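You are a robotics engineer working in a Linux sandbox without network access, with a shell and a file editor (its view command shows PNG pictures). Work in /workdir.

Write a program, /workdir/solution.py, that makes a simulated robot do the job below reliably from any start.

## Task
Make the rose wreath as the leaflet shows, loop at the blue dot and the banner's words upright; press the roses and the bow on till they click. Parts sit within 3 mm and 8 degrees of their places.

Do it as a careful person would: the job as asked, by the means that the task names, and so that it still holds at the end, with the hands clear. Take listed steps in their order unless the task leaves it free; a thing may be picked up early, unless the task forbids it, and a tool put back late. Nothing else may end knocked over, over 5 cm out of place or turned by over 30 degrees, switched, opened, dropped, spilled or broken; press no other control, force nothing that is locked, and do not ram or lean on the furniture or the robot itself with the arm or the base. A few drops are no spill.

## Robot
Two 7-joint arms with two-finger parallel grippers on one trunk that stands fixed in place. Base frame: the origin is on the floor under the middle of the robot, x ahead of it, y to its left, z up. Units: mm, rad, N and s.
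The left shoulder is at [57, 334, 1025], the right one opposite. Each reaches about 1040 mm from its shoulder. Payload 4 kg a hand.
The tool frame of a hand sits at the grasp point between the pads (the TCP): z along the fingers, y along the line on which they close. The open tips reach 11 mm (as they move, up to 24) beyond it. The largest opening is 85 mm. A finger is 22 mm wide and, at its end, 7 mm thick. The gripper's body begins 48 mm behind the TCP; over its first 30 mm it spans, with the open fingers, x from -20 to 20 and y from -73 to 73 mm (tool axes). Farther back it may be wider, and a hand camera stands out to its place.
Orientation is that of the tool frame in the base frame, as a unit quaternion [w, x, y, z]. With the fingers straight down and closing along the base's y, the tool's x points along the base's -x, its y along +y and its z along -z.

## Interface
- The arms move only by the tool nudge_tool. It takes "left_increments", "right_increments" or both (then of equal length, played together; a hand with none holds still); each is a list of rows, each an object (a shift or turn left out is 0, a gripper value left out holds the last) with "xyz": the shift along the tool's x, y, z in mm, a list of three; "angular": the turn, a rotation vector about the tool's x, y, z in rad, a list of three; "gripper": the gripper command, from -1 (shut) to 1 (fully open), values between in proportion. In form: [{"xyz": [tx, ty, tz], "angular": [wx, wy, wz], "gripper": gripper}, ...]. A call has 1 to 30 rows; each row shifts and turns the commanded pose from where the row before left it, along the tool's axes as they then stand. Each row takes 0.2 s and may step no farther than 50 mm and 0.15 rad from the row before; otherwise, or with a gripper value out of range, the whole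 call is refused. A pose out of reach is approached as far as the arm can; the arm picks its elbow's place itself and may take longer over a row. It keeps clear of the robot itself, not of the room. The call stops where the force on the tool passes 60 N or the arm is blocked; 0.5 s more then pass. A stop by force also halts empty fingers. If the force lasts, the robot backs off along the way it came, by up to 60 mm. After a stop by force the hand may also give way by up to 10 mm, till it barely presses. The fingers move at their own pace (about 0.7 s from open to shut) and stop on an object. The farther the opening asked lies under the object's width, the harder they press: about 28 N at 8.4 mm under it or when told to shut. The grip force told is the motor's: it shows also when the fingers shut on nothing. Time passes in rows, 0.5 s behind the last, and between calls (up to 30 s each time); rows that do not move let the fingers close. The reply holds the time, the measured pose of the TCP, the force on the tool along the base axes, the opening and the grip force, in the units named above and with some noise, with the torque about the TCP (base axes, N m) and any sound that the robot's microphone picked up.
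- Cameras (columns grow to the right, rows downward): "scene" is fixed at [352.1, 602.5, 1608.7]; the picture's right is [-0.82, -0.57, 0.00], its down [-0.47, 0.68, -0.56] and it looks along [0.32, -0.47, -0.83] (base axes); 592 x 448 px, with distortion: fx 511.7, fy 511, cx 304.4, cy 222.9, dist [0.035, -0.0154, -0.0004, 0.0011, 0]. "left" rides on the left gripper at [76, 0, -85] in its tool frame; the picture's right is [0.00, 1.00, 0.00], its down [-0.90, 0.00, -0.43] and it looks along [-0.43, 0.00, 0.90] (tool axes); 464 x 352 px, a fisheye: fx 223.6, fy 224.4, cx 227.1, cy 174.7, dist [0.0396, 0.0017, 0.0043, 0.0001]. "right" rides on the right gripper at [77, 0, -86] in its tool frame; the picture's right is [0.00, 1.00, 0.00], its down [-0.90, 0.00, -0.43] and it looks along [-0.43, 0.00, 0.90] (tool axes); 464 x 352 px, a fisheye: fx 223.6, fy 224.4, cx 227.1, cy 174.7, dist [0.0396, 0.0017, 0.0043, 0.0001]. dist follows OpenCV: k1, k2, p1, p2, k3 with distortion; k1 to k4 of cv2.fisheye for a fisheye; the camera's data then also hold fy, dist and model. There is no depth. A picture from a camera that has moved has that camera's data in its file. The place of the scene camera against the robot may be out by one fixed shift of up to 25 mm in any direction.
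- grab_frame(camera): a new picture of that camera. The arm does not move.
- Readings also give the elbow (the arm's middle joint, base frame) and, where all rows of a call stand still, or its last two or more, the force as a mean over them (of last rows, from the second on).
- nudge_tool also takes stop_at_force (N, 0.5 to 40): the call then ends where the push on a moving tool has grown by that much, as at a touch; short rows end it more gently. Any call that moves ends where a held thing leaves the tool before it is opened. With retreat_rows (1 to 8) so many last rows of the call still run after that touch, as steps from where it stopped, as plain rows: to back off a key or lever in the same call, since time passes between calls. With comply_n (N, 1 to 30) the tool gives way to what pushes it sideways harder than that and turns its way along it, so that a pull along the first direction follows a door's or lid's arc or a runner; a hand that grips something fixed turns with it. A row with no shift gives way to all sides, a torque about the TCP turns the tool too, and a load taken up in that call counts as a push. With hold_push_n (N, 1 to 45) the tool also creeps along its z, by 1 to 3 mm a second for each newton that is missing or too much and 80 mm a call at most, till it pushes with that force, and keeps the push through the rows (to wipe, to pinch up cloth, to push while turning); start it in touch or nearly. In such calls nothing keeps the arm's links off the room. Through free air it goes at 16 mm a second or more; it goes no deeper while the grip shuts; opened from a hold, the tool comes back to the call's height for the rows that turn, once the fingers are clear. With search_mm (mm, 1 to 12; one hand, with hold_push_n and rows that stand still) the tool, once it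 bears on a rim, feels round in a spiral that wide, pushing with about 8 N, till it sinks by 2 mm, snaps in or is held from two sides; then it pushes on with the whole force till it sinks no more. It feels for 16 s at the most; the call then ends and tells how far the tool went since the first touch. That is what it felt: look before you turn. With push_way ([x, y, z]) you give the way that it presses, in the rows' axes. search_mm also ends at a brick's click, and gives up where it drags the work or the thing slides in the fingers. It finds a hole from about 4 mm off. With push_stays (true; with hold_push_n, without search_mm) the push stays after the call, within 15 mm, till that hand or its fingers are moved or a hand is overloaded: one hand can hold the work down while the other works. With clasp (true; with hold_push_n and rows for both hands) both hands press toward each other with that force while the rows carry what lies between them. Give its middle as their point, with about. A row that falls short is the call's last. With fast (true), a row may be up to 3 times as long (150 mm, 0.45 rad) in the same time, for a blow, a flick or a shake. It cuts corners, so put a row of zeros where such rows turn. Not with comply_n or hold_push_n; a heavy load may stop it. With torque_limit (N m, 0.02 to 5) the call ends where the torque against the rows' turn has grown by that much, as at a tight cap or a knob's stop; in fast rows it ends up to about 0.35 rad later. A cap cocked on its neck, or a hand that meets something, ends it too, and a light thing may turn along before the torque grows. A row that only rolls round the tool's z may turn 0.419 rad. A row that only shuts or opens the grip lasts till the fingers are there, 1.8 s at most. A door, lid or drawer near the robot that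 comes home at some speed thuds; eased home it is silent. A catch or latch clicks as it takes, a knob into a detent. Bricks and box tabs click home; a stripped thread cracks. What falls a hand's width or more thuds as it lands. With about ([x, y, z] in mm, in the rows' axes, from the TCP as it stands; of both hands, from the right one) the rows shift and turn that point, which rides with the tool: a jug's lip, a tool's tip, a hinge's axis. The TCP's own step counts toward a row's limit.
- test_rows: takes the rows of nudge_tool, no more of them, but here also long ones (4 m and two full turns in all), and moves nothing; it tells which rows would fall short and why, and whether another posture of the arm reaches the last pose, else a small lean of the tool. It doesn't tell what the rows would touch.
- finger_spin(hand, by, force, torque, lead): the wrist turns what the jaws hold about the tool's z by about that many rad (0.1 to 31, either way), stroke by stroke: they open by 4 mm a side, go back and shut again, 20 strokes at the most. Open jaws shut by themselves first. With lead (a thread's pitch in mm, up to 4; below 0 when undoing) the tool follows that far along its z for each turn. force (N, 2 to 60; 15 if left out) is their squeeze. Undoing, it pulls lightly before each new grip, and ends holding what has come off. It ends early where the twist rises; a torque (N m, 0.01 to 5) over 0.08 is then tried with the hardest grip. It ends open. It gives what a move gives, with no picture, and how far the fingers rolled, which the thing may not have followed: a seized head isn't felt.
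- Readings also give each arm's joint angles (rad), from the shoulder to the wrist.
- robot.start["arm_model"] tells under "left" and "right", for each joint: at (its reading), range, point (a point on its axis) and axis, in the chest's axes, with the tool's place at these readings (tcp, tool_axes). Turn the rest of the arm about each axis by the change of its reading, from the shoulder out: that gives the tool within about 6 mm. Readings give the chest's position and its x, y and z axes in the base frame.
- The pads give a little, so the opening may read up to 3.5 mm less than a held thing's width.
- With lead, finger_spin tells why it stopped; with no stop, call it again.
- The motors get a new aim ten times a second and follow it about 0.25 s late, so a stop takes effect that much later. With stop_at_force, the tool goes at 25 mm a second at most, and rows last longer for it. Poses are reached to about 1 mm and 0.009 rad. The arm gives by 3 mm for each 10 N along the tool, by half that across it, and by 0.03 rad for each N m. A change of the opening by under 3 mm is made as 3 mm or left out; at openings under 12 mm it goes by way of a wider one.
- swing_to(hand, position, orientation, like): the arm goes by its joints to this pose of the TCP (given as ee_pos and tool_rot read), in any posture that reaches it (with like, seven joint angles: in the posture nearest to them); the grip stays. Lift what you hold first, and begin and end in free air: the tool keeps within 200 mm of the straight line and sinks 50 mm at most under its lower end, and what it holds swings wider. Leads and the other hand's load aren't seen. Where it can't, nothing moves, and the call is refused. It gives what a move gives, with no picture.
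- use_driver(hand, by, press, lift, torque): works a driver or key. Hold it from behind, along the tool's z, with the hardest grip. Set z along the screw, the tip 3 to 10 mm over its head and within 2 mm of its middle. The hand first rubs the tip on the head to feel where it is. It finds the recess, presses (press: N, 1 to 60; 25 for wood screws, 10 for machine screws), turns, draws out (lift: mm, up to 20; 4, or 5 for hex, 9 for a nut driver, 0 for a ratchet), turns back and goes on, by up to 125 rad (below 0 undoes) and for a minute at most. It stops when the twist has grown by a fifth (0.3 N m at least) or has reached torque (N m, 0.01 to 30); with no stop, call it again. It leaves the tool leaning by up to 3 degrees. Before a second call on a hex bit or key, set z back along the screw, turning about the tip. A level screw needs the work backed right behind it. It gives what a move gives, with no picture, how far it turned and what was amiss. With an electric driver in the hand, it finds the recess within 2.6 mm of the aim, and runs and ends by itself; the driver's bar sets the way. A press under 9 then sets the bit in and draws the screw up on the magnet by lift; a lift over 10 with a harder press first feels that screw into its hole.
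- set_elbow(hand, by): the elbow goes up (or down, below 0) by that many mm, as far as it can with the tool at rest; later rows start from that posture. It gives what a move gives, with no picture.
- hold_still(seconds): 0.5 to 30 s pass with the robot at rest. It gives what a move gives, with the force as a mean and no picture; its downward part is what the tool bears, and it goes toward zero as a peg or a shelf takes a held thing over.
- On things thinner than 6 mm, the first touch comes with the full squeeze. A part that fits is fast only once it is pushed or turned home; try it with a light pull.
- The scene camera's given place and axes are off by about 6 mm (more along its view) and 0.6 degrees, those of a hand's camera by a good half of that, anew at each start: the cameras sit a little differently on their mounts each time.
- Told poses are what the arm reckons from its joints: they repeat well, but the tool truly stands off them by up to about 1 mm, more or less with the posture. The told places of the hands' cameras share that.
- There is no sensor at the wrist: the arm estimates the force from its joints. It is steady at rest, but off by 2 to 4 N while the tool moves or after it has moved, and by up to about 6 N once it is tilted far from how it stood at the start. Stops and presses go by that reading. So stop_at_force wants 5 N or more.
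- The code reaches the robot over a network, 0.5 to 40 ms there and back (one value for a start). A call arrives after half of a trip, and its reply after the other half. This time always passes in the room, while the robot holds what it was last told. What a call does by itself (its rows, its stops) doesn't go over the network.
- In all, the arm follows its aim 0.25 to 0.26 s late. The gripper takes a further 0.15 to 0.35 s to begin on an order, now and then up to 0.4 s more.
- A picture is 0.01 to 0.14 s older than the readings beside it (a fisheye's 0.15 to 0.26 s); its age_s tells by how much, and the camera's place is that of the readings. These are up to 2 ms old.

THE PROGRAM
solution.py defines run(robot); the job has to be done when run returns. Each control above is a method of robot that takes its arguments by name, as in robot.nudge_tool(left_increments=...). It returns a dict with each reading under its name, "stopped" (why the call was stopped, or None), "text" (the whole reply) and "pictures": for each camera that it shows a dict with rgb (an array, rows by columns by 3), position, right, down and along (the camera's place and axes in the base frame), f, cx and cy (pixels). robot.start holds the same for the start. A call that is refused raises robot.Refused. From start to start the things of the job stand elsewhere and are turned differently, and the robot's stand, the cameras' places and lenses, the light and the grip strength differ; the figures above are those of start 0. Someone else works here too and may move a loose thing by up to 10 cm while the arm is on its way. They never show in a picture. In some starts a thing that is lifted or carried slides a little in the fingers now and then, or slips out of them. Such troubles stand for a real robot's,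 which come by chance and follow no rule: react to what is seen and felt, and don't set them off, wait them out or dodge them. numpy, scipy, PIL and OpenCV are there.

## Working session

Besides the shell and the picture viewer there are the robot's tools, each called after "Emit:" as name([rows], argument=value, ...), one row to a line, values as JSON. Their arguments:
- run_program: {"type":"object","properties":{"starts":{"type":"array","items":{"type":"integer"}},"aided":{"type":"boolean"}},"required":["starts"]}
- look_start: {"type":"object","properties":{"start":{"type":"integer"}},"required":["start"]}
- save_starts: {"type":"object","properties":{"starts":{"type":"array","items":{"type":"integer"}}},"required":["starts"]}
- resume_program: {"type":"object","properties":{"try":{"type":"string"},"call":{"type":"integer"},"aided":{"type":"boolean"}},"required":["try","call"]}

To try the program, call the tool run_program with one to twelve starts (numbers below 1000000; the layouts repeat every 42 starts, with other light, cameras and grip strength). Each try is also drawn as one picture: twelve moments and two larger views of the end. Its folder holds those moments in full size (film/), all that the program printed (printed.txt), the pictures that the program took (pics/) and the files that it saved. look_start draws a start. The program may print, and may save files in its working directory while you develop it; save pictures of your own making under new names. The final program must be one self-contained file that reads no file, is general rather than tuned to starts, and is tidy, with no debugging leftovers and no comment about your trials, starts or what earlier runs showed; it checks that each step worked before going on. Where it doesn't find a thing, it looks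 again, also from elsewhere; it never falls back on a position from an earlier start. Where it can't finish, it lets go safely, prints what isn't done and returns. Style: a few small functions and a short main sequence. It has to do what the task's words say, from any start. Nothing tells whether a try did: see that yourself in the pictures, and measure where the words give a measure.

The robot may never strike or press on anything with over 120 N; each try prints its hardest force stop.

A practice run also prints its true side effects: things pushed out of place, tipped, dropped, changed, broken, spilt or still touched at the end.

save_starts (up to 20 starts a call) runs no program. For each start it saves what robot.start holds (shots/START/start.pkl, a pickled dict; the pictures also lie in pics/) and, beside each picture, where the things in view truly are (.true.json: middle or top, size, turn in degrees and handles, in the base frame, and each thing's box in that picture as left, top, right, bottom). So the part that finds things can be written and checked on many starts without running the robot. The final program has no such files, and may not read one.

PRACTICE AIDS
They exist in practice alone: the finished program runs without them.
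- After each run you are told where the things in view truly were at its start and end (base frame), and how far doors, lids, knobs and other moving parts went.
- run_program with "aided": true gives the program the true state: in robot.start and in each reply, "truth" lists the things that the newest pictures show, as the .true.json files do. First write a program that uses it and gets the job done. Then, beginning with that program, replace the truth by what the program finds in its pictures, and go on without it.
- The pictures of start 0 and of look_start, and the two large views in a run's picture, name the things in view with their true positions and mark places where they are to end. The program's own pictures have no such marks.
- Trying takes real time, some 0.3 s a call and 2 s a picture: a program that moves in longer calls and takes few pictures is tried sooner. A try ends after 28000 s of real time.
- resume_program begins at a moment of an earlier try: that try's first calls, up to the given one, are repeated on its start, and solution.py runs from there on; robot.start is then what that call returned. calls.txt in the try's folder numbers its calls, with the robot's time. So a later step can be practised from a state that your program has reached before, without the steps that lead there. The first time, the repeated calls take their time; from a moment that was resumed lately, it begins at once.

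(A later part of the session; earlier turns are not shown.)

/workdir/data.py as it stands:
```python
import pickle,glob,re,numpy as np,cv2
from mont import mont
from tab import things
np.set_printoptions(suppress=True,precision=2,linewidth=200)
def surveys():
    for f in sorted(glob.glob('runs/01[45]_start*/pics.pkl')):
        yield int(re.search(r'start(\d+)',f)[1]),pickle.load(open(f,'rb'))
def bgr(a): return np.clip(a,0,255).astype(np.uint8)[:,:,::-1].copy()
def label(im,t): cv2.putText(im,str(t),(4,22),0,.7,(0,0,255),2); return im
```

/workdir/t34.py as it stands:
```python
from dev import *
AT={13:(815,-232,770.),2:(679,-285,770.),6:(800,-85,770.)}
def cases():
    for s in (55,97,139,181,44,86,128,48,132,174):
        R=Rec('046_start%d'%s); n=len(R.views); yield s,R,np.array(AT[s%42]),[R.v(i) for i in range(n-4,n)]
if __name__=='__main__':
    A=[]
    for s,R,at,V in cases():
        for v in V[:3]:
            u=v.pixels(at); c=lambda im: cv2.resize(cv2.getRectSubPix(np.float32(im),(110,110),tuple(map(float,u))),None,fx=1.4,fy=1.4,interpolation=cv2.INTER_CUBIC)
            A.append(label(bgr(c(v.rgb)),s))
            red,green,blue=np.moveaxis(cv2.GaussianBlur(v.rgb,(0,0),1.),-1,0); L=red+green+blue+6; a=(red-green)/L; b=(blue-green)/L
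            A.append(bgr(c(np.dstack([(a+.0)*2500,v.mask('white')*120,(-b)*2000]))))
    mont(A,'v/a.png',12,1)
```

```bash
cd /workdir && cat p/7_job.py p/9_main.py
```

```text
# ---------------------------------------------------------------- the job

class Bench:
    """The two arms and what is known of the hoop."""

    def __init__(self, robot):
        self.skyline = Skyline()
        self.arms = self.left, self.right = Arm(robot, 'left', self.skyline), Arm(robot, 'right', self.skyline)
        self.hoop, self.active, self.home, self.overview, self.drawn_to = None, None, None, [], 0
        self.done, self.stands, self.bumps, self.beneath = [], [], [], []
        self.dice = np.random.default_rng(0)

    def use(self, arm):
        if self.active not in (None, arm):
            self.active.park()
        self.active = arm
        return arm

    def centre(self):
        return np.r_[self.hoop[:2], HOOP_TOP]

    def tip(self, peg):
        return carry(hoop_pose(self.hoop), PEG_CIRCLE * unit(40. * peg) + PEG_TOP * UP)

    def known(self):
        """The parts on the wreath, and any that lies under the part being fetched, with their poses."""
        return [(kind, place_of(self.hoop, kind, peg)) for kind, peg in self.done] + self.beneath

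    def without_done(self, view):
        view.ignore('blue', self.tip(0) + lathe((DOT, HOOP_TOP - PEG_TOP)))
        for kind, pose in self.known():
            view.disregard(kind, pose)
        return view

    def blooms(self):
        """The tops of the roses that are on the wreath."""
        return [carry(place_of(self.hoop, kind, peg), kind.top * UP) for kind, peg in self.done if kind.top]

    def waiting(self):
        """The parts that are still to be put on, with the poses at which they were sighted."""
        to_come = [kind for kind, _ in STEPS[len(self.done) + 1:]]
        return [(kind, lead) for arm in self.arms for kind, leads in arm.leads.items()
                for lead in [lead for lead in leads if lead[2, 3] > TABLE][:to_come.count(kind)]]

    def obstacles(self, near):
        """Points on the known things round a place."""
        points = [self.centre() + radius * unit(np.arange(0, 360, 5.)) for radius in np.linspace(HOOP_IN, HOOP_OUT, 5)]
        points += [self.tip(peg) + lathe((3, 0), (3, -9))[::3] for peg in range(9) if apart(self.tip(peg), near) > 5]
        points += [carry(pose, kind.points) for kind, pose in self.known()]
        points += [carry(lead, kind.points) for kind, lead in self.waiting() if apart(lead[:3, 3], near) > 35]
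        points = np.concatenate(points + self.stands + self.bumps)
        return points[apart(points, near) < 90]


def find_hoop(bench):
    """Finds the hoop from high up with both cameras."""
    for x, y in ((520, 300), (560, 220), (480, 260)):
        for arm in bench.arms:
            arm.swing(tool_pose([x, y * arm.sign, 1000], 15 * arm.sign))
        bench.overview = [arm.look() for arm in bench.arms]
        bench.hoop, score = spot_hoop(bench.overview)
        if score > .18:
            bench.home = bench.centre()
            for arm, view in zip(bench.arms, bench.overview):
                arm.gains = white_balance([view], bench.hoop)
                bench.skyline.carve(view.correct(arm.error, arm.gains))
                arm.park()
            return
    raise Trouble('the hoop is not to be seen')


def calibrate(bench, arm):
    """Learns the camera's mount and colour cast from pictures of the bare hoop."""
    bench.use(arm)
    stations = (40, 250, 0), (40, 175, .3), (130, 175, -.3), (130, 240, .3), (220, 240, -.3), (220, 175, .3), (265, 175, -.2)
    for least in (150, 120, 50):
        toward = heading_of(bench.centre() - SHOULDER[arm.side])
        views = [arm.look_at(bench.centre(), distance, toward + arm.sign * roll, aside) for roll, distance, aside in stations]
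        views = list(filter(None, views))
        x, agreeing = fit_hoop(views, spot_hoop(views[:1])[0], (12, 6, 3, 1.5), calibrate=True)
        if agreeing > least * len(stations):
            bench.hoop, arm.error, arm.gains = x[:3], x[3:], white_balance(views, x)
            return
        relocate_hoop(bench, arm)
    raise Trouble(f'the {arm.side} camera does not show the hoop well')


def relocate_hoop(bench, arm):
    """Looks for the hoop afresh, from well above."""
    for distance, back in ((290, 0), (260, 50), (320, 100), (230, -50)):
        view = arm.look_at(bench.centre() - [back, 0, 0], distance)
        if view:
            hoop, agreeing = max((fit_hoop([view], guess, (9, 4, 2, 1.5)) for guess in (bench.hoop, spot_hoop([view])[0])), key=lambda found: found[1])
            if agreeing > 60:
                bench.hoop = hoop
                return view
    raise Trouble('the hoop is not to be seen')


def track_hoop(bench, view):
    """Takes the hoop's place from its edges; tells whether it was found."""
    hoop, agreeing = fit_hoop([view], bench.hoop, (4, 2, 1.5))
    if agreeing >= 25:
        bench.hoop = hoop
    return agreeing >= 25


def free_peg(bench, view, kind, peg):
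    """The tip of a peg, if it shows free to take that part."""
    base = 0 if kind.top or peg in (2, 7) else 7.5 if peg else DOT
    return spot_peg(view, bench.tip(peg), kind.seat - 1.5 * bool(kind.top), base)


def track_peg(bench, view, kind, peg):
    """Turns and shifts the hoop's pose so that it agrees with a peg as seen; tells whether that peg shows free."""
    tip = free_peg(bench, view, kind, peg)
    if tip is not None:
        bench.hoop[2] += .6 * wrapped(heading_of(tip - bench.centre()) - bench.hoop[2] - 40 * peg)
        bench.hoop[:2] += (tip - bench.tip(peg))[:2]
    return tip is not None


def room_to_pull(bench, views):
    """How far the hoop should come toward the robot for both hands to reach all of its pegs, and can over bare table."""
    wanted = bench.hoop[0] - min(620, 60 + np.sqrt(680 ** 2 - (abs(bench.hoop[1]) + 330) ** 2))
    rim = np.r_[bench.hoop[:2], TABLE] + (HOOP_OUT - 2) * unit(np.arange(130, 231, 5.))
    for pull in np.arange(25, wanted, 5):
        if np.max([view.sample(view.mask('table') * view.open, rim - [pull + 5, 0, 0]) for view in views], 0).mean() < .8:
            return pull
    return wanted


def draw_hoop_near(bench):
    """Takes a hoop that lies too far off by its band and slides it toward the robot."""
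    for _ in range(3):
        if bench.hoop[0] < bench.drawn_to + 25 or room_to_pull(bench, bench.overview) < 10:
            break
        arm = bench.use(bench.left if bench.hoop[1] > -30 else bench.right)
        pull = room_to_pull(bench, bench.overview + [relocate_hoop(bench, arm)])
        note('pull', pull)
        between_pegs = 180 + wrapped(bench.hoop[2] + 20 - 180, 40)
        at = np.r_[bench.hoop[:2], TABLE + 3.5 + tip_reach(45)] + PEG_CIRCLE * unit(between_pegs)
        tool = tool_pose(at, between_pegs - 180 + 90 * arm.sign)
        arm.grip(70)
        arm.travel(raised(tool, 60))
        if pull > 0 and arm.feel(tool, 8):
            arm.grip(38)
            if arm.holding() and abs(arm.read('opening') - 43) < 3:
                arm.feel(frame([-pull, 0, 0]) @ tool, 15)
                bench.hoop[0] += arm.pose[0, 3] - at[0]
                bench.drawn_to = bench.hoop[0]
            arm.grip(70)
        arm.go(raised(arm.pose, 60), step=10)
        relocate_hoop(bench, arm)


def outline_of_board(views, about):
    """The corners of the board on which the parts are laid out."""
    grid = level_grid(about - 230, about + 230, BOARD, 2.)
    labels, _ = ndimage.label(opened(overlay(views, 'board', grid), disc(7)) > .5)
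    board = labels == 1 + np.bincount(labels[apart(grid, about) < 130], minlength=2)[1:].argmax()
    return cv2.boxPoints(cv2.minAreaRect(np.float32(grid[board][:, :2])))


def search(bench, arm, kind):
    """Yields places where a loose part may lie: from the last survey first, then from new ones."""
    side = bench.home + [10, 300 * arm.sign, 0]
    for spots in ([], [(-80, -70), (80, -70), (80, 90), (-80, 90)], [(0, -300), (-130, -180), (-130, 0), (0, 170), (130, 0), (100, -200)]):
        if spots:
            arm.grip(85)
            bench.beneath.clear()
            views = [arm.look_at(side + [x, y * arm.sign, 0], 250) for x, y in spots]
            arm.survey = [bench.without_done(view) for view in views if view]
            arm.leads = {}
            arm.board = outline_of_board(arm.survey, side)
        if not arm.survey:
            continue
        if not arm.leads:
            for other in (ROSES + [BOW] if arm is bench.right else [BANNER, LOOP, LEAF]):
                arm.leads[other] = [pose for pose in sightings(other, arm.survey, side - [0, 100 * arm.sign, 0], 420) if is_loose(bench, other, pose)]
        while arm.leads[kind]:
            yield arm.leads[kind].pop(0)


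def is_loose(bench, kind, pose):
    """Whether a pose is one for a part still to be put on: not among tall things, and not where a finished step is."""
    at = carry(pose, kind.contact)
    taken = [place_of(bench.hoop, done, peg)[:3, 3] for done, peg in bench.done if done.colours == kind.colours]
    return at[0] > 340 and bench.skyline.at(at) < 880 and all(apart(at, place) > 22 for place in taken)


@cache
def grips_of(kind):
    """The ways to hold a part, as poses of the tool in its frame; how badly each grips; and how badly it suits the peg."""
    leans = np.arange(-4, 4.1) * kind.give[1] if kind.give[1] else [0]
    back = frame((kind.depth - tip_reach(kind.squeeze[-1] + 2)) * UP)
    options = [(tool_pose(kind.contact, heading, tilt, lean) @ back, (lean / (kind.give[1] or 1)) ** 2, (tilt / kind.give[0]) ** 2)
               for heading in {*kind.headings, 180} for tilt in range(-180, 180, 5) for lean in leans]
    options += [(frame(at) @ turn('x', roll) @ tool_pose([0, 0, 0], heading, tilt, lean) @ back, 4 + (lean / 8) ** 2, np.inf)
                for at, roll, heading, tilt, lean in product(kind.spots, (0, 90), (0, 180), range(-180, 180, 10), range(-20, 21, 10))]
    return tuple(map(np.array, zip(*options)))


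def releases(held):
    """Orientations in which the tool can come down to the table, and the cost of each in setting held parts upright."""
    tools = np.array([tool_pose([0, 0, 0], 0, tilt, lean) for tilt in range(-70, 31, 4) for lean in range(-28, 29, 4)])
    left_over = np.degrees(np.arccos(np.clip(held[..., :3, 2] @ tools[:, 2, :3].T, -1, 1)))
    return tools, left_over / 3 + (180 - slant_of(tools)) ** 2 / 500


def lowest_tip(tools, opening):
    return carry(tools, hand_points(opening)[:4])[..., 2].min(-1)


def turned_goals(kind, goal):
    return np.array([goal @ turn('z', heading) for heading in kind.headings])


def choose_grip(bench, arm, kind, part, goals, noise):
    """The pose to take a part with so that it can be brought to one of the goals, or else stood up; and the cost of that."""
    grips, loose, unsuited = grips_of(kind)
    tools = part @ grips
    contact = carry(part, kind.contact)
    level = HOOP_TOP + 3 if apart(contact, bench.centre()) < 135 else BOARD
    floor = max(TABLE + .8, min(contact[2] - 2.5, level + 1.2))
    if kind is BOW and slant_of(part) < 35:
        floor = contact[2] - kind.depth - .3  # over its tails
    lift = np.maximum(0, floor - np.minimum(lowest_tip(tools, kind.squeeze[-1]), lowest_tip(tools, kind.gap)))
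    tools[:, :3, 3] -= tools[:, :3, 2] * lift[:, None]
    near = [carry(lead, other.top * UP) for other, lead in bench.waiting() if other.top and 30 < apart(lead[:3, 3], contact) < 140]
    costs = loose + (2 * lift / kind.depth) ** 2 + arm.strain(tools, kind.gap, near + bench.blooms(), contact)
    costs += abs(arm.roll(tools) - arm.roll(arm.pose)) / 150 + 1e3 * (slant_of(tools) < 105)
    costs += releases(np.linalg.inv(grips))[1].min(1) / 2 if goals is None else unsuited
    best = np.argsort(costs)[:300]
    costs = costs[best] + 3 * clash(tools[best], kind.gap, bench.obstacles(contact))
    if goals is not None:
        costs += arm.strain(goals[:, None] @ np.linalg.inv(part) @ tools[best], kind.gap, bench.blooms(), goals[0, :3, 3]).min(0)
    pick = (costs + noise * bench.dice.random(len(costs))).argmin()
    return tools[best[pick]], costs[pick]


def free_spot(bench, arm):
    """The emptiest place of the board."""
    side = bench.home + [0, 300 * arm.sign, 0]
    grid = level_grid(side - 200, side + 200, BOARD, 2.)
    bare = overlay(arm.survey, 'board', grid) > .6
    for point in np.concatenate(bench.stands + [np.zeros((1, 3))]):
        bare[apart(grid, point) < 3] = False
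    room = 2 * ndimage.distance_transform_edt(bare)
    score = np.minimum(room, 45) - np.maximum(0, apart(grid, SHOULDER[arm.side]) - 560) / 10
    return grid[np.unravel_index(score.argmax(), score.shape)]


def floor_under(arm, at):
    inside = cv2.pointPolygonTest(arm.board, tuple(map(float, at[:2])), True)
    return BOARD if inside + np.clip(2 * (at[2] - 753), -5, 5) > -6.5 else TABLE


def rested(arm, kind, pose):
    """A nearly level pose made level, and put on the table or the board if it is about there."""
    if slant_of(pose) > (15 if kind in ROSES else 6):
        return pose
    at = carry(pose, kind.contact) - kind.contact
    floor = floor_under(arm, at)
    return frame([*at[:2], floor if at[2] < floor + (9 if kind in ROSES else 3.5) else at[2]]) @ turn('z', heading_of(pose[:3, 0]))


def recognise(bench, arm, kind, lead, wary):
    """Looks for a part near a lead, from more sides if it may not stand upright. Gives the views, its pose and the misfit."""
    views = [bench.without_done(view) for view in [arm.look_at(carry(lead, kind.contact), 185)] if view]
    near = [pose for pose in sightings(kind, views, lead[:3, 3], 130, 2.) if is_loose(bench, kind, pose)] if views else []
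    if not near:
        return views, lead, np.inf
    part, misfit = fit(kind, views, min(near, key=lambda pose: apart(pose[:3, 3], lead[:3, 3])), (8, 8, 6, 6, 6, 20), (4, 3, 3, 2, 2))
    note('first', part, misfit)
    if misfit < .75 and (wary or misfit > .11 or slant_of(part) > 8) and kind is not BANNER:
        heading = arm.heading(arm.pose)
        more = [arm.look_at(carry(part, kind.middle), 165, heading + by, ahead=-.35) for by in (90, 180, 270)]
        views += [bench.without_done(view) for view in more if view]
        part, misfit = identify(kind, views, part)
        if kind is LEAF and misfit > .2:
            (upper, lower), both = untangle(kind, views, part)
            note('untangle', upper, lower, both, misfit)
            if both < min(.25, .6 * misfit):
                bench.beneath.append((kind, lower))
                return [view.disregard(kind, lower) for view in views], upper, both
    if kind is BANNER and part[1, 0] > 0:
        part = part @ turn('z', 180)
    return views, part, misfit


def examine(bench, arm, kind, lead, peg, attempt):
    """Looks at a part, at last from over its grip. Gives its pose, the tool's pose and whether it can go straight on."""
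    arm.grip(kind.gap)
    bench.beneath.clear()
    views, part, misfit = recognise(bench, arm, kind, lead, attempt > 0)
    hover, noise = None, attempt
    for _ in range(4):
        if misfit > min(.3 + .03 * attempt, .45):
            note('poor', part, misfit)
            return None
        goals = turned_goals(kind, place_of(bench.hoop, kind, peg))
        tool, cost = choose_grip(bench, arm, kind, rested(arm, kind, part), goals, noise)
        direct = cost < 12 + 4 * attempt and slant_of(part) < (15 if kind in ROSES else 40)
        if not direct:
            tool, cost = choose_grip(bench, arm, kind, rested(arm, kind, part), None, noise)
        note('plan', kind.name, part, misfit, direct, cost, arm.angles(tool))
        if cost > 60:
            return None
        if hover is not None and np.linalg.norm((tool @ frame(-32 * UP) - hover)[:3, 3]) < 12 and angle_between(tool, hover) < 20:
            return part, tool, direct
        hover = tool @ frame(-32 * UP)
        arm.travel(hover, max(hover[2, 3] + 20, 850))
        views.append(bench.without_done(arm.look()))
        part, misfit = fit(kind, views, part, (5, 5, 8, 6, 6, 10))
        level = rested(arm, kind, part)
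        if level is not part:
            part, misfit = fit(kind, views, level, (5, 5, .1 if level[2, 3] in (TABLE, BOARD) else 3, .2, .2, 10), (1.5, .7, .7))
        noise = 0
    return None


def take(bench, arm, kind, part, tool):
    """Grips a part and lifts it."""
    arm.settle(tool @ frame(-25 * UP))
    if not arm.feel(tool, 8) and np.linalg.norm((arm.pose - tool)[:3, 3]) > 3:
        bench.bumps.append(carry(arm.measured(), box((0,), (-kind.gap / 2 - 4, kind.gap / 2 + 4), (tip_reach(kind.gap),))))
        raise Trouble(f'the fingers met something beside the {kind.name}')
    arm.pinch(kind.squeeze[0], kind.squeeze[-1])
    arm.held, arm.taken_from = np.linalg.inv(arm.measured()) @ part, part
    arm.held[1, 3] -= carry(arm.held, kind.contact)[1] * (abs(arm.held[1, 2]) < .7)
    arm.at_grip = arm.look() if kind in ROSES else None
    note('gripped', arm.read('opening'), arm.read('grasp_force'))
    arm.go(raised(arm.pose, 28), step=6)
    if not arm.holding() and abs(arm.held[1, 2]) < .7:
        raise Trouble(f'the {kind.name} is not in the fingers')
    if len(kind.stand) and slant_of(part) < 5 and part[2, 3] > BOARD + 4 and apart(part[:3, 3], bench.centre()) > 135:
        bench.stands.append(carry(part, kind.stand))


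def tool_for(bench, arm, kind, goals):
    """The easiest pose of the tool that brings the held part to one of the goals."""
    tools = goals @ np.linalg.inv(arm.held)
    costs = arm.strain(tools, kind.gap, bench.blooms(), goals[0, :3, 3]) + abs(arm.roll(tools) - arm.roll(arm.pose)) / 150
    return tools[costs.argmin()]


def look_in_hand(bench, arm, kind):
    """Takes a picture and checks in it how the part sits in the fingers."""
    view = bench.without_done(arm.look())
    if not arm.holding():
        raise Trouble(f'the {kind.name} has left the fingers')
    if kind in ROSES:
        moved, likeness = drift(arm.at_grip, view, view.pixels(carry(view.tool @ arm.held, 30 * UP)))
        note('drift', moved, likeness)
        if moved > 3.5 or likeness < .2:
            raise Trouble(f'the {kind.name} has slid in the fingers')
    else:
        seen, misfit = fit(kind, [view], view.tool @ arm.held, (3, .8, 1, 8, 6, 3) if kind is BOW else (2, 1.2, 1, 1.5, 3, 2))
        note('in hand', np.linalg.inv(view.tool @ arm.held) @ seen, misfit)
        if misfit > .45:
            raise Trouble(f'the {kind.name} has slid in the fingers')
        arm.held = np.linalg.inv(view.tool) @ seen
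    view.disregard(kind, view.tool @ arm.held)
    return view


def vantage(bench, arm, kind, tool, peg):
    """A pose beside the tool's from which the camera looks down on the peg, past the held part, which stays over the table."""
    def slopes(points):
        return points[..., :2] / points[..., 2:]

    poses = np.array([frame(shift) @ tool for shift in level_grid((-90, -90), (91, 91), 0, 10).reshape(-1, 3)])
    ray = bench.tip(peg) - carry(poses, CAMERA_AT[None])[:, 0]
    seen, hidden = slopes(ray @ tool[:3, :3]), slopes(np.r_[carry(arm.held, kind.points), hand_points(kind.gap)[:8]] - CAMERA_AT)
    blocked = (apart(seen[:, None], hidden).min(1) < .16) | (seen[:, 0] < -.5) | (seen[:, 0] > .15)
    costs = arm.strain(poses, kind.gap) + (8 * apart(ray, 0) / ray[:, 2]) ** 2 + 100 * blocked
    costs += np.maximum(0, min(bench.tip(peg)[0], arm.board[:, 0].min() + 15) - (poses @ arm.held)[:, 0, 3])
    return poses[(costs + apart(poses[:, :3, 3], tool[:3, 3]) / 20).argmin()]


def line_up(bench, arm, kind, peg):
    """Brings the part over its peg; gives the tool's pose with the part just on the peg's tip."""
    def over_tip():
        return tool_for(bench, arm, kind, turned_goals(kind, raised(place_of(bench.hoop, kind, peg), PEG_TOP - kind.seat)))

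    for count in range(4):
        tool = over_tip()
        high = raised(tool, 38 if kind.top else 18)
        arm.travel(high if kind is BANNER else vantage(bench, arm, kind, high, peg), high[2, 3])
        view = look_in_hand(bench, arm, kind)
        found = track_hoop(bench, view) or count
        if found and kind is not BANNER:
            found = track_peg(bench, view, kind, peg) or (count and not kind.top)
        if not found:
            relocate_hoop(bench, arm)
        elif apart(over_tip()[:3, 3], tool[:3, 3]) < 8:
            tool = over_tip()
            arm.travel(raised(tool, 8), high[2, 3])
            return tool
    raise Trouble(f'the {kind.name} could not be lined up with its peg')


def thread(arm, kind, tool):
    """Lowers the part onto its peg, trying round about where it lands on the tip."""
    hops = [np.zeros(3)] + [r * unit(a) for r, step in ((1.5, 60), (2.9, 30)) for a in range(0, 360, step)]
    for count, hop in enumerate(hops):
        arm.settle(frame(hop + 3 * UP) @ tool)
        over = arm.pose
        arm.play(arm.rows(raised(over, -6.5), 1.2) + [{}, {}])
        lag = arm.read('ee_pos')[2] - arm.pose[2, 3]
        note('probe', count, hop @ tool[:3, :3], lag, arm.read('force'), arm.read('grasp_force'))
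        if not arm.holding():
            raise Trouble(f'the {kind.name} has left the fingers')
        if lag < 1.3:
            down = raised(over, kind.seat - PEG_TOP - 3 + (1.5 if kind.top else .3))
            floor = TABLE + 1.5 if kind is BANNER else kind.seat + .7
            down = raised(down, max(0, floor - lowest_tip(down, kind.squeeze[-1])))
            arm.feel(down, 7, 2.5)
            note('seated', arm.read('ee_pos')[2] - down[2, 3], arm.read('force'))
            if arm.read('ee_pos')[2] - down[2, 3] < (3 if kind.top else 6):
                return
        arm.play(arm.rows(over, 4))
    raise Trouble(f'the {kind.name} does not go onto its peg')


def straighten(bench, arm, kind, peg):
    """Makes sure that the held part is round its peg, and turns it to where it has to point."""
    look_in_hand(bench, arm, kind)
    goal, part = place_of(bench.hoop, kind, peg), arm.measured() @ arm.held
    note('on peg', np.linalg.inv(goal) @ part)
    if apart(part[:3, 3], goal[:3, 3]) > 5 or slant_of(part) > 18:
        raise Trouble(f'the {kind.name} is not on its peg')
    twist = wrapped(heading_of(goal[:3, 0]) - heading_of(part[:3, 0]), kind.period)
    if kind in (LOOP, LEAF, BOW) and abs(twist) > 2:
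        arm.play(arm.rows(frame(part[:3, 3]) @ turn('z', twist) @ frame(-part[:3, 3]) @ arm.pose))


def clings(arm, kind):
    """Whether a part has gone along with one of the opening fingers."""
    view = arm.look()
    seen, misfit = fit(kind, [view], view.tool @ arm.held, (3, 8, 2, 4, 4, 15))
    note('clings', np.linalg.inv(view.tool) @ seen, misfit)
    return misfit < .3 and abs(carry(np.linalg.inv(view.tool) @ seen, kind.contact)[1]) > 5


def let_go(arm, kind, back=12):
    """Opens the fingers and draws back; a leaf that is caught on a finger is rocked loose first."""
    arm.grip(kind.gap)
    pose, tips = arm.pose, frame(tip_reach(kind.gap) * UP)
    for rock in (-20, 20, -28, 28):
        if kind is LEAF and slant_of(pose @ arm.held) < 18 and clings(arm, kind):
            arm.play(arm.rows(raised(pose @ tips @ turn('y', rock) @ np.linalg.inv(tips), 1)) + arm.rows(pose) + [{}])
        else:
            break
    arm.go(arm.pose @ frame(-back * UP), raised(arm.pose @ frame(-back * UP), 25), step=8)


def set_down(bench, arm, kind):
    """Puts the held part on a free place of the board, as nearly upright as the hand can turn it; the long banner where it was."""
    if kind is BANNER:
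        tool = arm.taken_from @ np.linalg.inv(arm.held)
    else:
        tools, costs = releases(arm.held)
        tool = tools[costs.argmin()]
        tool = frame(-carry(tool @ arm.held, kind.middle)) @ tool
        hand = carry(tool, hand_points(kind.gap))[:, 2]
        lowest = min(carry(tool @ arm.held, kind.points)[:, 2].min(), hand[:8].min() - 1, hand[8:].min() - 20)
        spot = free_spot(bench, arm) - lowest * UP
        tools = np.array([frame(spot) @ turn('z', heading) @ tool for heading in range(0, 360, 15)])
        goal = place_of(bench.hoop, *STEPS[len(bench.done)])
        askew = abs(wrapped(heading_of((tools @ arm.held)[:, :3, 0]) - heading_of(goal[:3, 0]), kind.period)) * (kind not in ROSES)
        tool = tools[(arm.strain(tools, kind.gap, bench.blooms()) + abs(arm.roll(tools) - arm.roll(arm.pose)) / 150 + askew / 30).argmin()]
    part = tool @ arm.held
    note('set down', part, arm.angles(tool))
    arm.travel(raised(tool, 12), tool[2, 3] + 62)
    arm.feel(raised(tool, -1.5), 8, 1.5)
    arm.leads[kind].insert(0, frame([*part[:2, 3], BOARD]))
    let_go(arm, kind, 12 if slant_of(part) < 20 else 60)


def back_off(bench, arm, kind):
    """Goes up, and puts down what is still in the fingers."""
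    arm.play(arm.rows(raised(arm.pose, 25), 8))
    if arm.holding():
        set_down(bench, arm, kind)


def press(bench, arm, kind, peg):
    """Presses the part down with the shut finger tips till it clicks, or is felt to be home."""
    arm.grip(0)
    top = carry(place_of(bench.hoop, kind, peg), kind.top * UP)
    heading = arm.heading(arm.pose)
    tools = np.array([tool_pose(top, heading + by, tilt) @ frame([-min(tilt, 8), 0, -tip_reach(0)])
                      for by in range(-180, 180, 15) for tilt in range(0, 31, 5)])
    tool = tools[(arm.strain(tools, 0, own=top) + abs(arm.roll(tools) - arm.roll(arm.pose)) / 60).argmin()]
    arm.travel(raised(tool, 12), tool[2, 3] + 12)
    for depth in range(7, 38, 3):
        if arm.clicked or arm.read('force')[2] > 32:
            break
        arm.play(arm.rows(raised(tool, -depth), 2.5) + [{}])
        note('press', depth, arm.read('ee_pos')[2] - tool[2, 3], arm.read('force'), arm.clicked)
    home = arm.clicked or (arm.read('force')[2] > 28 and -4 < arm.read('ee_pos')[2] - tool[2, 3] < 0)
    arm.play(arm.rows(raised(tool, 15), 6))
    if not home:
        raise Trouble(f'the {kind.name} did not click')


def sits_right(bench, view, kind, peg):
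    """Checks in a picture that the part sits on its peg as the leaflet shows."""
    goal = place_of(bench.hoop, kind, peg)
    seen, misfit = fit(kind, [view], raised(goal, 1.5 * bool(kind.top)), (4, 4, .1, 1, 1, 10))
    off = np.linalg.inv(goal) @ seen
    note('check', off, misfit)
    if kind.top and (misfit > .2 or apart(off[:3, 3], 0) > 2.5) and free_peg(bench, view, kind, peg) is not None:
        return False
    if kind in ROSES:
        return misfit < .6 and apart(off[:3, 3], 0) < 7
    return misfit < .45 and apart(off[:3, 3], 0) < 5 and abs(heading_of(off[:3, 0])) < 6


def is_on(bench, arm, kind, peg):
    """Looks afresh whether the part has got onto its peg."""
    arm.grip(85)
    relocate_hoop(bench, arm)
    view = arm.look_at(bench.tip(peg), 165)
    if view is None:
        return False
    bench.without_done(view)
    track_hoop(bench, view)
    return sits_right(bench, view, kind, peg)


def fetch(bench, arm, kind, peg, attempt):
    """Finds a part and takes it up so that it can go on its peg; one that lies awkwardly is stood on the board first."""
    for count in range(4):
        found = next(filter(None, (examine(bench, arm, kind, lead, peg, attempt + count) for lead in search(bench, arm, kind))), None)
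        if found is None:
            raise Trouble(f'no loose {kind.name} is to be seen')
        part, tool, direct = found
        arm.leads[kind].insert(0, part)
        take(bench, arm, kind, part, tool)
        arm.leads[kind].pop(0)
        if direct:
            return
        set_down(bench, arm, kind)
    raise Trouble(f'the {kind.name} could not be taken the right way round')


def place(bench, arm, kind, peg):
    """Puts the held part on its peg and lets it go."""
    thread(arm, kind, line_up(bench, arm, kind, peg))
    if not arm.clicked:
        straighten(bench, arm, kind, peg)
    let_go(arm, kind)
    if not sits_right(bench, bench.without_done(arm.look()), kind, peg) and not arm.clicked:
        raise Trouble(f'the {kind.name} does not sit right')


def put_on(bench, kind, peg):
    """Does one step of the leaflet, trying again where something goes wrong."""
    arm = bench.right if kind.top else bench.left
    arm.clicked = False
    for attempt in range(8):
        try:
            if attempt:
                back_off(bench, arm, kind)
            draw_hoop_near(bench)
            bench.use(arm)
            if not (attempt and is_on(bench, arm, kind, peg)):
                fetch(bench, arm, kind, peg, attempt)
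                place(bench, arm, kind, peg)
            if kind.top:
                press(bench, arm, kind, peg)
            bench.done.append((kind, peg))
            bench.bumps.clear()
            return
        except Trouble as trouble:
            print(f'Peg {peg}: {trouble}.')
            if not arm.holding():
                arm.leads.get(kind, []).insert(0, frame([*arm.pose[:2, 3], TABLE]))
    with suppress(Trouble):
        back_off(bench, arm, kind)
    raise Trouble(f'the {kind.name} for peg {peg} could not be put on')


def run(robot):
    bench = Bench(robot)
    try:
        find_hoop(bench)
        draw_hoop_near(bench)
        for arm in (bench.right, bench.left):
            calibrate(bench, arm)
        for kind, peg in STEPS:
            put_on(bench, kind, peg)
    except (Trouble, robot.Refused) as trouble:
        print(f'Stopped: {trouble}.')
        print('Not done:', ', '.join(f'{kind.name} on peg {peg}' for kind, peg in STEPS[len(bench.done):]))
    for arm in bench.arms:
        with suppress(Trouble, robot.Refused):
            arm.park()
```

```bash
cd /workdir && cat st.py lg.sh ed.py; ls runs | tail -40; grep -h -E "plan (leaf|loop).*False|set down" runs/04[0-5]*/log.txt | head -80 | cut -c1-170
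```

```text
import re,glob,sys
for f in sorted(glob.glob(f'/workdir/runs/{sys.argv[1]}*/log.txt'),key=lambda f:(f[14:17],int(re.search(r'start(\d+)',f)[1]))):
    o=[]; t=open(f).read()
    for blk in t.split('===== ')[1:]:
        p=re.findall(r'probe (\d+) \[(.*?)\]',blk); s=re.findall(r'seated (\S+)',blk); n=blk.count('gripped')
        o.append(blk[0]+(p[-1][0] if p else '-')+('(%s)'%s[-1] if s and abs(float(s[-1]))>1.5 else '')+'*'*(n-1)+'!'*blk.count('!!'))
    print(f[14:-8],*o,re.findall(r'end t (\d+)',t))
# lg.sh run 'step pattern' [nlines] : log of one step
grep -v " view \|hoop \[" /workdir/runs/$1/log.txt | sed -n "/===== $2/,\$p" | awk 'NR>1 && /=====/{exit} {print}' | cut -c1-${4:-150} | head -${3:-30}
def sub(f,*pairs):
    s=open(f).read()
    for a,b in zip(pairs[::2],pairs[1::2]):
        assert s.count(a)==1,(f,a,s.count(a)); s=s.replace(a,b)
    open(f,'w').write(s)
def between(f,a,b,new):
    s=open(f).read(); i=s.index(a); j=s.index(b,i) if b else len(s); open(f,'w').write(s[:i]+new+s[j:])
B,V,K,F,H,A,J,M=['/workdir/p/'+n+'.py' for n in '1_base 2_view 3_kinds 4_fit 5_hoop 6_arm 7_job 9_main'.split()]
035_start6
035_start7
035_start8
036_start57
037_start57
038_start57
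039_start57
040_start57
041_start57
042_start57
043_start10
043_start11
043_start12
043_start9
044_start111
044_start13
044_start14
044_start15
044_start16
044_start57
045_start20
045_start21
045_start22
045_start23
045_start26
045_start28
045_start33
045_start35
045_start38
045_start41
046_start128
046_start132
046_start139
046_start174
046_start181
046_start44
046_start48
046_start55
046_start86
046_start97
c297 plan leaf pair <827.8 550.1 791.9|73.7 26.7 -76.6> 0.32 False 13.73 [112.9 2.9 -56.7]
c299 plan leaf pair <824.5 546.5 796.5|72.8 26.9 -80.7> 0.28 False 13.75 [129.1 27.9 -54.3]
c348 plan leaf pair <788.5 575.3 785.2|-3.5 53.0 68.2> 0.32 False 6.58 [122.3 40.6 -16.2]
c359 plan leaf pair <896.4 579.1 764.7|70.6 24.7 -27.1> 0.31 False 9.41 [83.0 -1.6 -34.5]
c361 plan leaf pair <901.3 580.9 760.7|72.4 25.2 -29.1> 0.32 False 9.45 [86.0 -1.0 -36.1]
c380 plan leaf pair <857.1 574.6 757.9|-96.1 -10.7 48.6> 0.28 False 21.42 [98.1 6.7 -26.8]
c391 plan leaf pair <847.6 559.8 774.4|0.5 57.2 127.0> 0.23 False 10.76 [55.3 6.4 -33.2]
c431 plan leaf pair <849.2 577.2 767.8|80.6 12.1 143.4> 0.31 False 39.23 [95.5 15.0 -24.9]
c459 plan leaf pair <897.4 576.1 772.3|-166.0 -43.7 -117.1> 0.17 False 16.59 [76.9 11.2 -44.9]
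c493 plan leaf pair <846.0 560.3 776.7|80.7 17.8 -71.6> 0.20 False 16.16 [104.6 0.1 -47.8]
c495 plan leaf pair <843.9 557.6 780.1|79.7 18.2 -74.2> 0.24 False 16.18 [112.3 9.5 -47.0]
c514 plan leaf pair <854.5 562.0 759.8|171.7 -50.3 99.3> 0.31 False 16.64 [266.1 -16.3 -28.8]
c527 plan leaf pair <855.6 574.2 757.5|-102.3 -14.8 40.2> 0.34 False 13.25 [270.2 0.9 -28.6]
c540 plan leaf pair <855.4 573.5 758.9|-101.5 -14.8 42.6> 0.32 False 18.27 [97.0 10.4 -20.1]
c589 plan leaf pair <849.7 574.8 770.0|-100.7 -12.2 -164.8> 0.30 False 23.43 [86.2 25.6 -17.2]
c642 plan leaf pair <852.2 572.0 766.4|-99.5 -16.7 53.8> 0.28 False 10.40 [103.6 11.6 -39.0]
c653 plan leaf pair <853.9 578.8 763.4|80.8 9.0 161.8> 0.31 False 44.06 [85.4 8.7 -18.9]
c717 plan leaf pair <851.3 568.5 767.2|80.8 15.5 -55.6> 0.29 False 18.14 [117.0 29.0 -23.7]
c770 plan leaf pair <848.6 564.7 771.0|-100.2 -17.3 59.6> 0.21 False 13.20 [93.9 -10.3 -47.4]
c772 plan leaf pair <850.0 565.7 769.6|-99.3 -16.3 64.4> 0.31 False 14.76 [101.4 0.5 -41.2]
c793 plan leaf pair <852.8 574.8 766.7|80.2 8.8 170.6> 0.33 False 38.75 [261.6 8.2 -20.7]
c806 plan leaf pair <852.0 568.7 765.4|-100.4 -15.5 46.9> 0.31 False 9.47 [84.8 -19.8 -34.3]
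c808 plan leaf pair <854.3 571.8 763.3|-99.5 -15.3 54.5> 0.35 False 13.47 [97.7 0.8 -32.0]
c810 plan leaf pair <856.5 573.6 760.3|-98.1 -14.5 53.1> 0.42 False 15.45 [98.4 2.3 -30.8]
c831 plan leaf pair <847.7 561.5 771.8|-99.2 -17.1 51.6> 0.25 False 9.81 [100.5 6.8 -41.9]
c833 plan leaf pair <847.7 561.3 773.0|-98.3 -17.0 60.3> 0.26 False 11.09 [101.9 2.5 -46.9]
c835 plan leaf pair <847.8 561.3 773.3|-98.1 -17.3 64.3> 0.27 False 13.16 [110.0 13.8 -47.6]
c856 plan leaf pair <847.1 560.1 774.1|-98.7 -16.9 70.7> 0.19 False 17.55 [284.4 1.2 -47.0]
c869 plan leaf pair <850.2 576.7 768.5|-100.5 -12.3 -161.5> 0.30 False 25.73 [86.3 15.3 -19.4]
c880 plan leaf pair <854.9 572.0 761.3|81.4 14.4 -48.4> 0.31 False 14.11 [276.4 2.1 -26.3]
c893 plan leaf pair <851.0 577.5 766.6|81.5 11.0 155.1> 0.32 False 33.05 [86.1 -3.6 -24.2]
c895 plan leaf pair <849.2 577.1 768.4|81.9 12.9 150.2> 0.31 False 26.07 [94.4 14.9 -18.4]
c906 plan leaf pair <794.0 581.8 777.3|168.7 -52.9 -77.9> 0.44 False 8.01 [97.4 14.1 -34.8]
c947 plan leaf pair <851.2 576.3 768.0|-100.7 -11.9 -166.0> 0.32 False 31.58 [85.6 26.0 -16.3]
c958 plan leaf pair <794.7 579.2 778.5|-5.8 54.9 77.4> 0.43 False 6.99 [107.7 32.6 -26.6]
c969 plan leaf pair <899.7 590.7 766.8|69.7 22.5 159.5> 0.33 False 30.21 [78.3 0.1 -29.5]
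c971 plan leaf pair <905.6 594.8 761.8|74.7 21.9 159.4> 0.43 False 39.04 [83.2 3.2 -29.6]
c480 set down <496.6 -212.0 756.6|30.0 3.7 -3.6> [-105.0 67.6 -18.1]
c624 set down <497.7 -211.4 756.1|75.0 1.0 -0.1> [-90.0 34.0 -0.0]
c410 set down <533.7 -395.3 756.3|30.0 2.2 -1.7> [-120.0 53.7 -31.0]
c473 set down <534.4 -395.0 756.0|60.2 0.1 0.0> [-120.0 43.3 -25.0]
c686 set down <545.7 -397.0 756.2|-105.7 -0.0 1.5> [-282.9 30.9 0.4]
c318 plan leaf pair <552.5 12.4 765.6|135.9 17.4 90.4> 0.16 False 26.72 [137.9 -6.3 23.0]
c320 plan leaf pair <552.6 12.2 765.8|135.8 17.6 90.3> 0.18 False 25.39 [137.8 -6.3 22.9]
c324 set down <627.9 246.5 764.9|157.0 17.6 38.5> [179.5 28.0 1.8]
c534 set down <603.5 -423.4 756.4|89.9 -2.6 1.7> [-240.0 -53.7 -31.0]
c294 plan leaf pair <582.0 -115.6 750.3|117.2 9.6 -6.1> 0.06 False 20.61 [118.2 3.1 -5.1]
c296 plan leaf pair <582.1 -115.8 750.4|117.0 9.0 -5.7> 0.06 False 17.97 [118.0 3.5 -4.5]
c556 plan leaf pair <852.2 492.9 758.8|82.4 26.3 123.3> 0.32 False 30.03 [121.1 19.5 -21.8]
c619 plan leaf pair <851.3 492.7 761.8|80.0 26.4 136.6> 0.31 False 26.84 [105.2 11.9 -25.9]
c744 plan leaf pair <856.3 497.0 756.8|81.0 24.9 142.5> 0.32 False 25.48 [98.8 3.3 -23.3]
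c810 plan leaf pair <859.2 487.5 759.7|-95.1 -29.0 79.6> 0.30 False 26.00 [146.0 29.3 -27.7]
c872 plan leaf pair <853.6 494.8 757.4|81.7 26.4 121.8> 0.33 False 30.97 [115.4 10.7 -27.7]
c938 plan leaf pair <850.6 492.8 758.5|-95.0 -27.8 -115.3> 0.29 False 31.14 [135.2 27.7 -19.4]
c1001 plan leaf pair <853.9 494.1 759.8|80.2 25.9 137.5> 0.32 False 26.99 [104.8 12.3 -25.2]
c1127 plan leaf pair <859.3 488.6 751.8|78.8 25.6 -36.1> 0.33 False 8.08 [96.1 1.8 -22.1]
c1158 plan leaf pair <777.6 391.4 774.6|98.1 79.8 -110.1> 0.43 False 6.23 [25.2 25.6 -30.1]
c1239 plan leaf pair <588.2 -113.0 744.5|39.9 45.7 177.2> 0.45 False 25.13 [42.0 1.4 -4.4]
c1269 plan leaf pair <856.9 486.8 755.9|76.8 26.9 -37.3> 0.33 False 7.96 [91.1 -10.3 -23.3]
c1316 plan leaf pair <789.2 470.5 785.7|76.4 21.8 148.9> 0.45 False 17.67 [96.8 30.7 -26.5]
c1337 plan leaf pair <851.9 491.3 763.4|79.1 26.0 142.9> 0.31 False 24.10 [100.6 11.4 -21.2]
c1373 plan leaf pair <588.4 -113.1 744.1|38.3 46.2 175.5> 0.45 False 24.84 [41.3 -6.4 2.6]
c1375 plan leaf pair <589.8 -112.9 746.9|36.0 40.7 174.6> 0.41 False 21.56 [39.5 -3.6 -2.0]
c1381 set down <486.8 251.5 791.4|-83.0 70.1 3.2> [92.8 -69.9 -5.2]
c1517 set down <557.4 -441.6 756.2|89.6 1.3 -1.3> [-45.0 -1.4 -1.4]
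c1564 set down <556.9 -441.7 756.2|74.9 1.5 -1.2> [-75.0 -1.9 -0.5]
c1614 set down <555.9 -440.9 756.2|60.2 0.6 1.8> [-195.0 0.5 1.9]
c1662 set down <557.1 -439.3 756.2|-75.1 -1.7 1.0> [-225.0 -1.4 -1.4]
c1712 set down <555.8 -439.4 756.2|-0.1 -0.1 1.9> [-270.0 2.0 -0.0]
c1788 set down <556.5 -441.3 756.2|45.2 0.4 -1.9> [-60.0 -1.7 -1.0]
c448 set down <552.1 -444.8 756.0|45.0 0.0 0.0> [-105.0 -29.0 7.8]
c592 set down <552.4 -443.0 756.0|-59.9 0.0 -0.1> [-255.0 -48.3 -12.9]
c555 set down <633.8 -287.8 756.3|-74.6 1.1 2.1> [-256.0 -15.5 4.2]
c69 set down <790.9 213.6 766.8|-86.5 -0.3 -7.6> [98.1 -29.8 -4.5]
c643 set down <671.7 -308.6 756.3|-74.2 1.9 1.9> [-256.3 -19.4 3.2]
c466 set down <613.5 -277.8 772.8|41.0 1.5 75.2> [-227.8 -53.1 -45.7]
c492 set down <624.2 -290.0 756.1|59.8 0.3 0.5> [-195.0 -8.8 -32.8]
c668 set down <610.5 -289.6 758.3|89.4 5.0 -19.6> [-195.0 7.8 29.0]
c858 set down <615.8 -283.8 756.3|-74.5 0.8 2.0> [-256.0 -15.5 4.2]
c889 set down <615.5 -287.0 756.2|-89.9 -0.2 -1.8> [-89.9 2.0 8.0]
```

```bash
cd /workdir && cat dev.py vf.py vv.py t36.py
```

```text
import glob
for f in sorted(glob.glob('/workdir/p/[1-8]_*.py')): exec(compile(open(f).read()+'\n',f,'exec'))
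from data import *
def hoop_gain(V,H):
    pts=np.r_[H[:2],760]+np.array([80,105.])[:,None,None]*unit(np.arange(0,360,6.))
    c=np.concatenate([v.sample(v.raw,pts)[v.sample(v.open,pts)>.9] for v in V]); l=np.median(np.log((c+1)/(c[:,1:2]+1)),0)
    return np.exp([.17,0,-.41]-l)
def show(p,pose,s=3):
    v=p.view; h,w=p.seen.shape[:2]; im=cv2.resize(bgr(v.rgb[p.low[1]:p.low[1]+h,p.low[0]:p.low[0]+w]*(.6+.4*p.weight[...,:1])),None,fx=s,fy=s,interpolation=cv2.INTER_CUBIC)
    d=p.drawn(pose)[0]; m=np.zeros((h,w,3),np.float32); m[...,:min(3,d.shape[2])]=p.seen[...,:3]*255
    m=cv2.resize(m.astype(np.uint8),None,fx=s,fy=s,interpolation=cv2.INTER_CUBIC)
    for c in range(d.shape[2]):
        cs,_=cv2.findContours(np.uint8(cv2.resize(d[...,c],None,fx=s,fy=s,interpolation=cv2.INTER_CUBIC)>.5),cv2.RETR_LIST,cv2.CHAIN_APPROX_NONE)
        cv2.drawContours(im,cs,-1,(255,0,255),1); cv2.drawContours(m,cs,-1,(0,0,255),1)
    return im,m
def tile(ims,out,cols,size=200):
    A=[]
    for i in ims:
        f=size/max(i.shape[:2]); A.append(cv2.resize(i,None,fx=f,fy=f,interpolation=cv2.INTER_AREA))
    mont(A,out,cols,1)
def survey_views(s,P,n,pre):
    x=pickle.load(open('cal.pkl','rb'))[s,n][0]; g=hoop_gain([View(P[f'{n}h{i}'],85).mount(x[:6]) for i in range(10)],x[6:8])
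    return [View(P[k],85).correct(x[:6],g) for k in P if k.startswith(pre)],np.r_[x[6:8],760]
KINDS={k.name:k for k in [BANNER,LOOP,LEAF,BOW]+ROSES}
class Rec:
    def __init__(s,run):
        s.dir=sorted(glob.glob(f'/workdir/runs/{run}*'))[-1] if '_' not in run else '/workdir/runs/'+run
        d=pickle.load(open(s.dir+'/rec.pkl','rb')); s.__dict__.update(d); s.c={}
    def v(s,i):
        if i not in s.c:
            d=s.views[i]; s.c[i]=View(dict(d['pic'],rgb=cv2.imdecode(d['pic']['rgb'],1)),d['opening']).correct(d['error'],d['gains']); s.c[i].n=i
        return s.c[i]
def pf(a): return '<%.1f %.1f %.1f|%.0f %.1f %.1f>'%(*a[:3,3],*Rotation.from_matrix(a[:3,:3]).as_euler('ZYX',degrees=True))
def note(*a): print(*a,end=' ')
# vf.py run call0 call1 : show the last fit made at each call in range
from dev import *
import sys
R=Rec(sys.argv[1]); a,b=int(sys.argv[2]),int(sys.argv[3]); last={}
for f in R.fits:
    if a<=f[6]<=b and (f[0] not in('<listcomp>','identify') or f[6] not in last or f[5][1]<last[f[6]][5][1]): last[f[6]]=f
A=[]
for c,f in last.items():
    v=R.v(f[2][-1]); im,m=show(Patch(v,KINDS[f[1]],f[5][0]),f[5][0]); A+=[label(im,'c%d v%d %.2f'%(c,v.n,f[5][1])),m]
tile(A,'v/a.png',8)
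# vv.py run:view ... : whole pictures
from dev import *
import sys
A=[];RR={}
for a in sys.argv[1:]:
    r,i=a.split(':'); R=RR.setdefault(r,None) or Rec(r); RR[r]=R
    for j in i.split(','): A.append(label(bgr(R.v(int(j)).rgb),r[9:]+' v'+j))
mont(A,'v/a.png',3,1)
from t34 import *
import time
def note(*a): pass
import dev; dev.note=note
C=[(s,at,V,[R.v(i) for i in range(len(R.views)-30,len(R.views)) if i>8 and R.views[i]['opening']>80][:4]) for s,R,at,V in cases()]
R=Rec('044_start13'); C.append((13,np.array(AT[13]),[R.v(i) for i in (99,100,101,102)],[R.v(i) for i in (106,107,108,109)]))
A=[]
for s,at,V,S in C:
    L=sightings(WHITE,S,at+[-150,-100,0],420); rank=[i for i,l in enumerate(L) if apart(l[:3,3],at)<60]
    near=sightings(WHITE,V[:1],at,130,2.); near=min(near,key=lambda p:apart(p[:3,3],at))
    p,m=fit(WHITE,V[:1],near,(8,8,6,6,6,20),(4,3,3,2,2)); t=time.time()
    q,m2=identify(WHITE,V,p)
    print(s,len(L),rank,'first %.2f'%m,carry(q,WHITE.contact).round(1),'slant %.0f head %.0f low %.1f m %.2f'%(slant_of(q),heading_of(q[:3,2]),carry(q,WHITE.points)[:,2].min(),m2),'%.1fs'%(time.time()-t))
    for v in V[:2]: im,mm=show(Patch(v,WHITE,q),q); A+=[label(im,s),mm]
tile(A,'v/a.png',8,170)
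```

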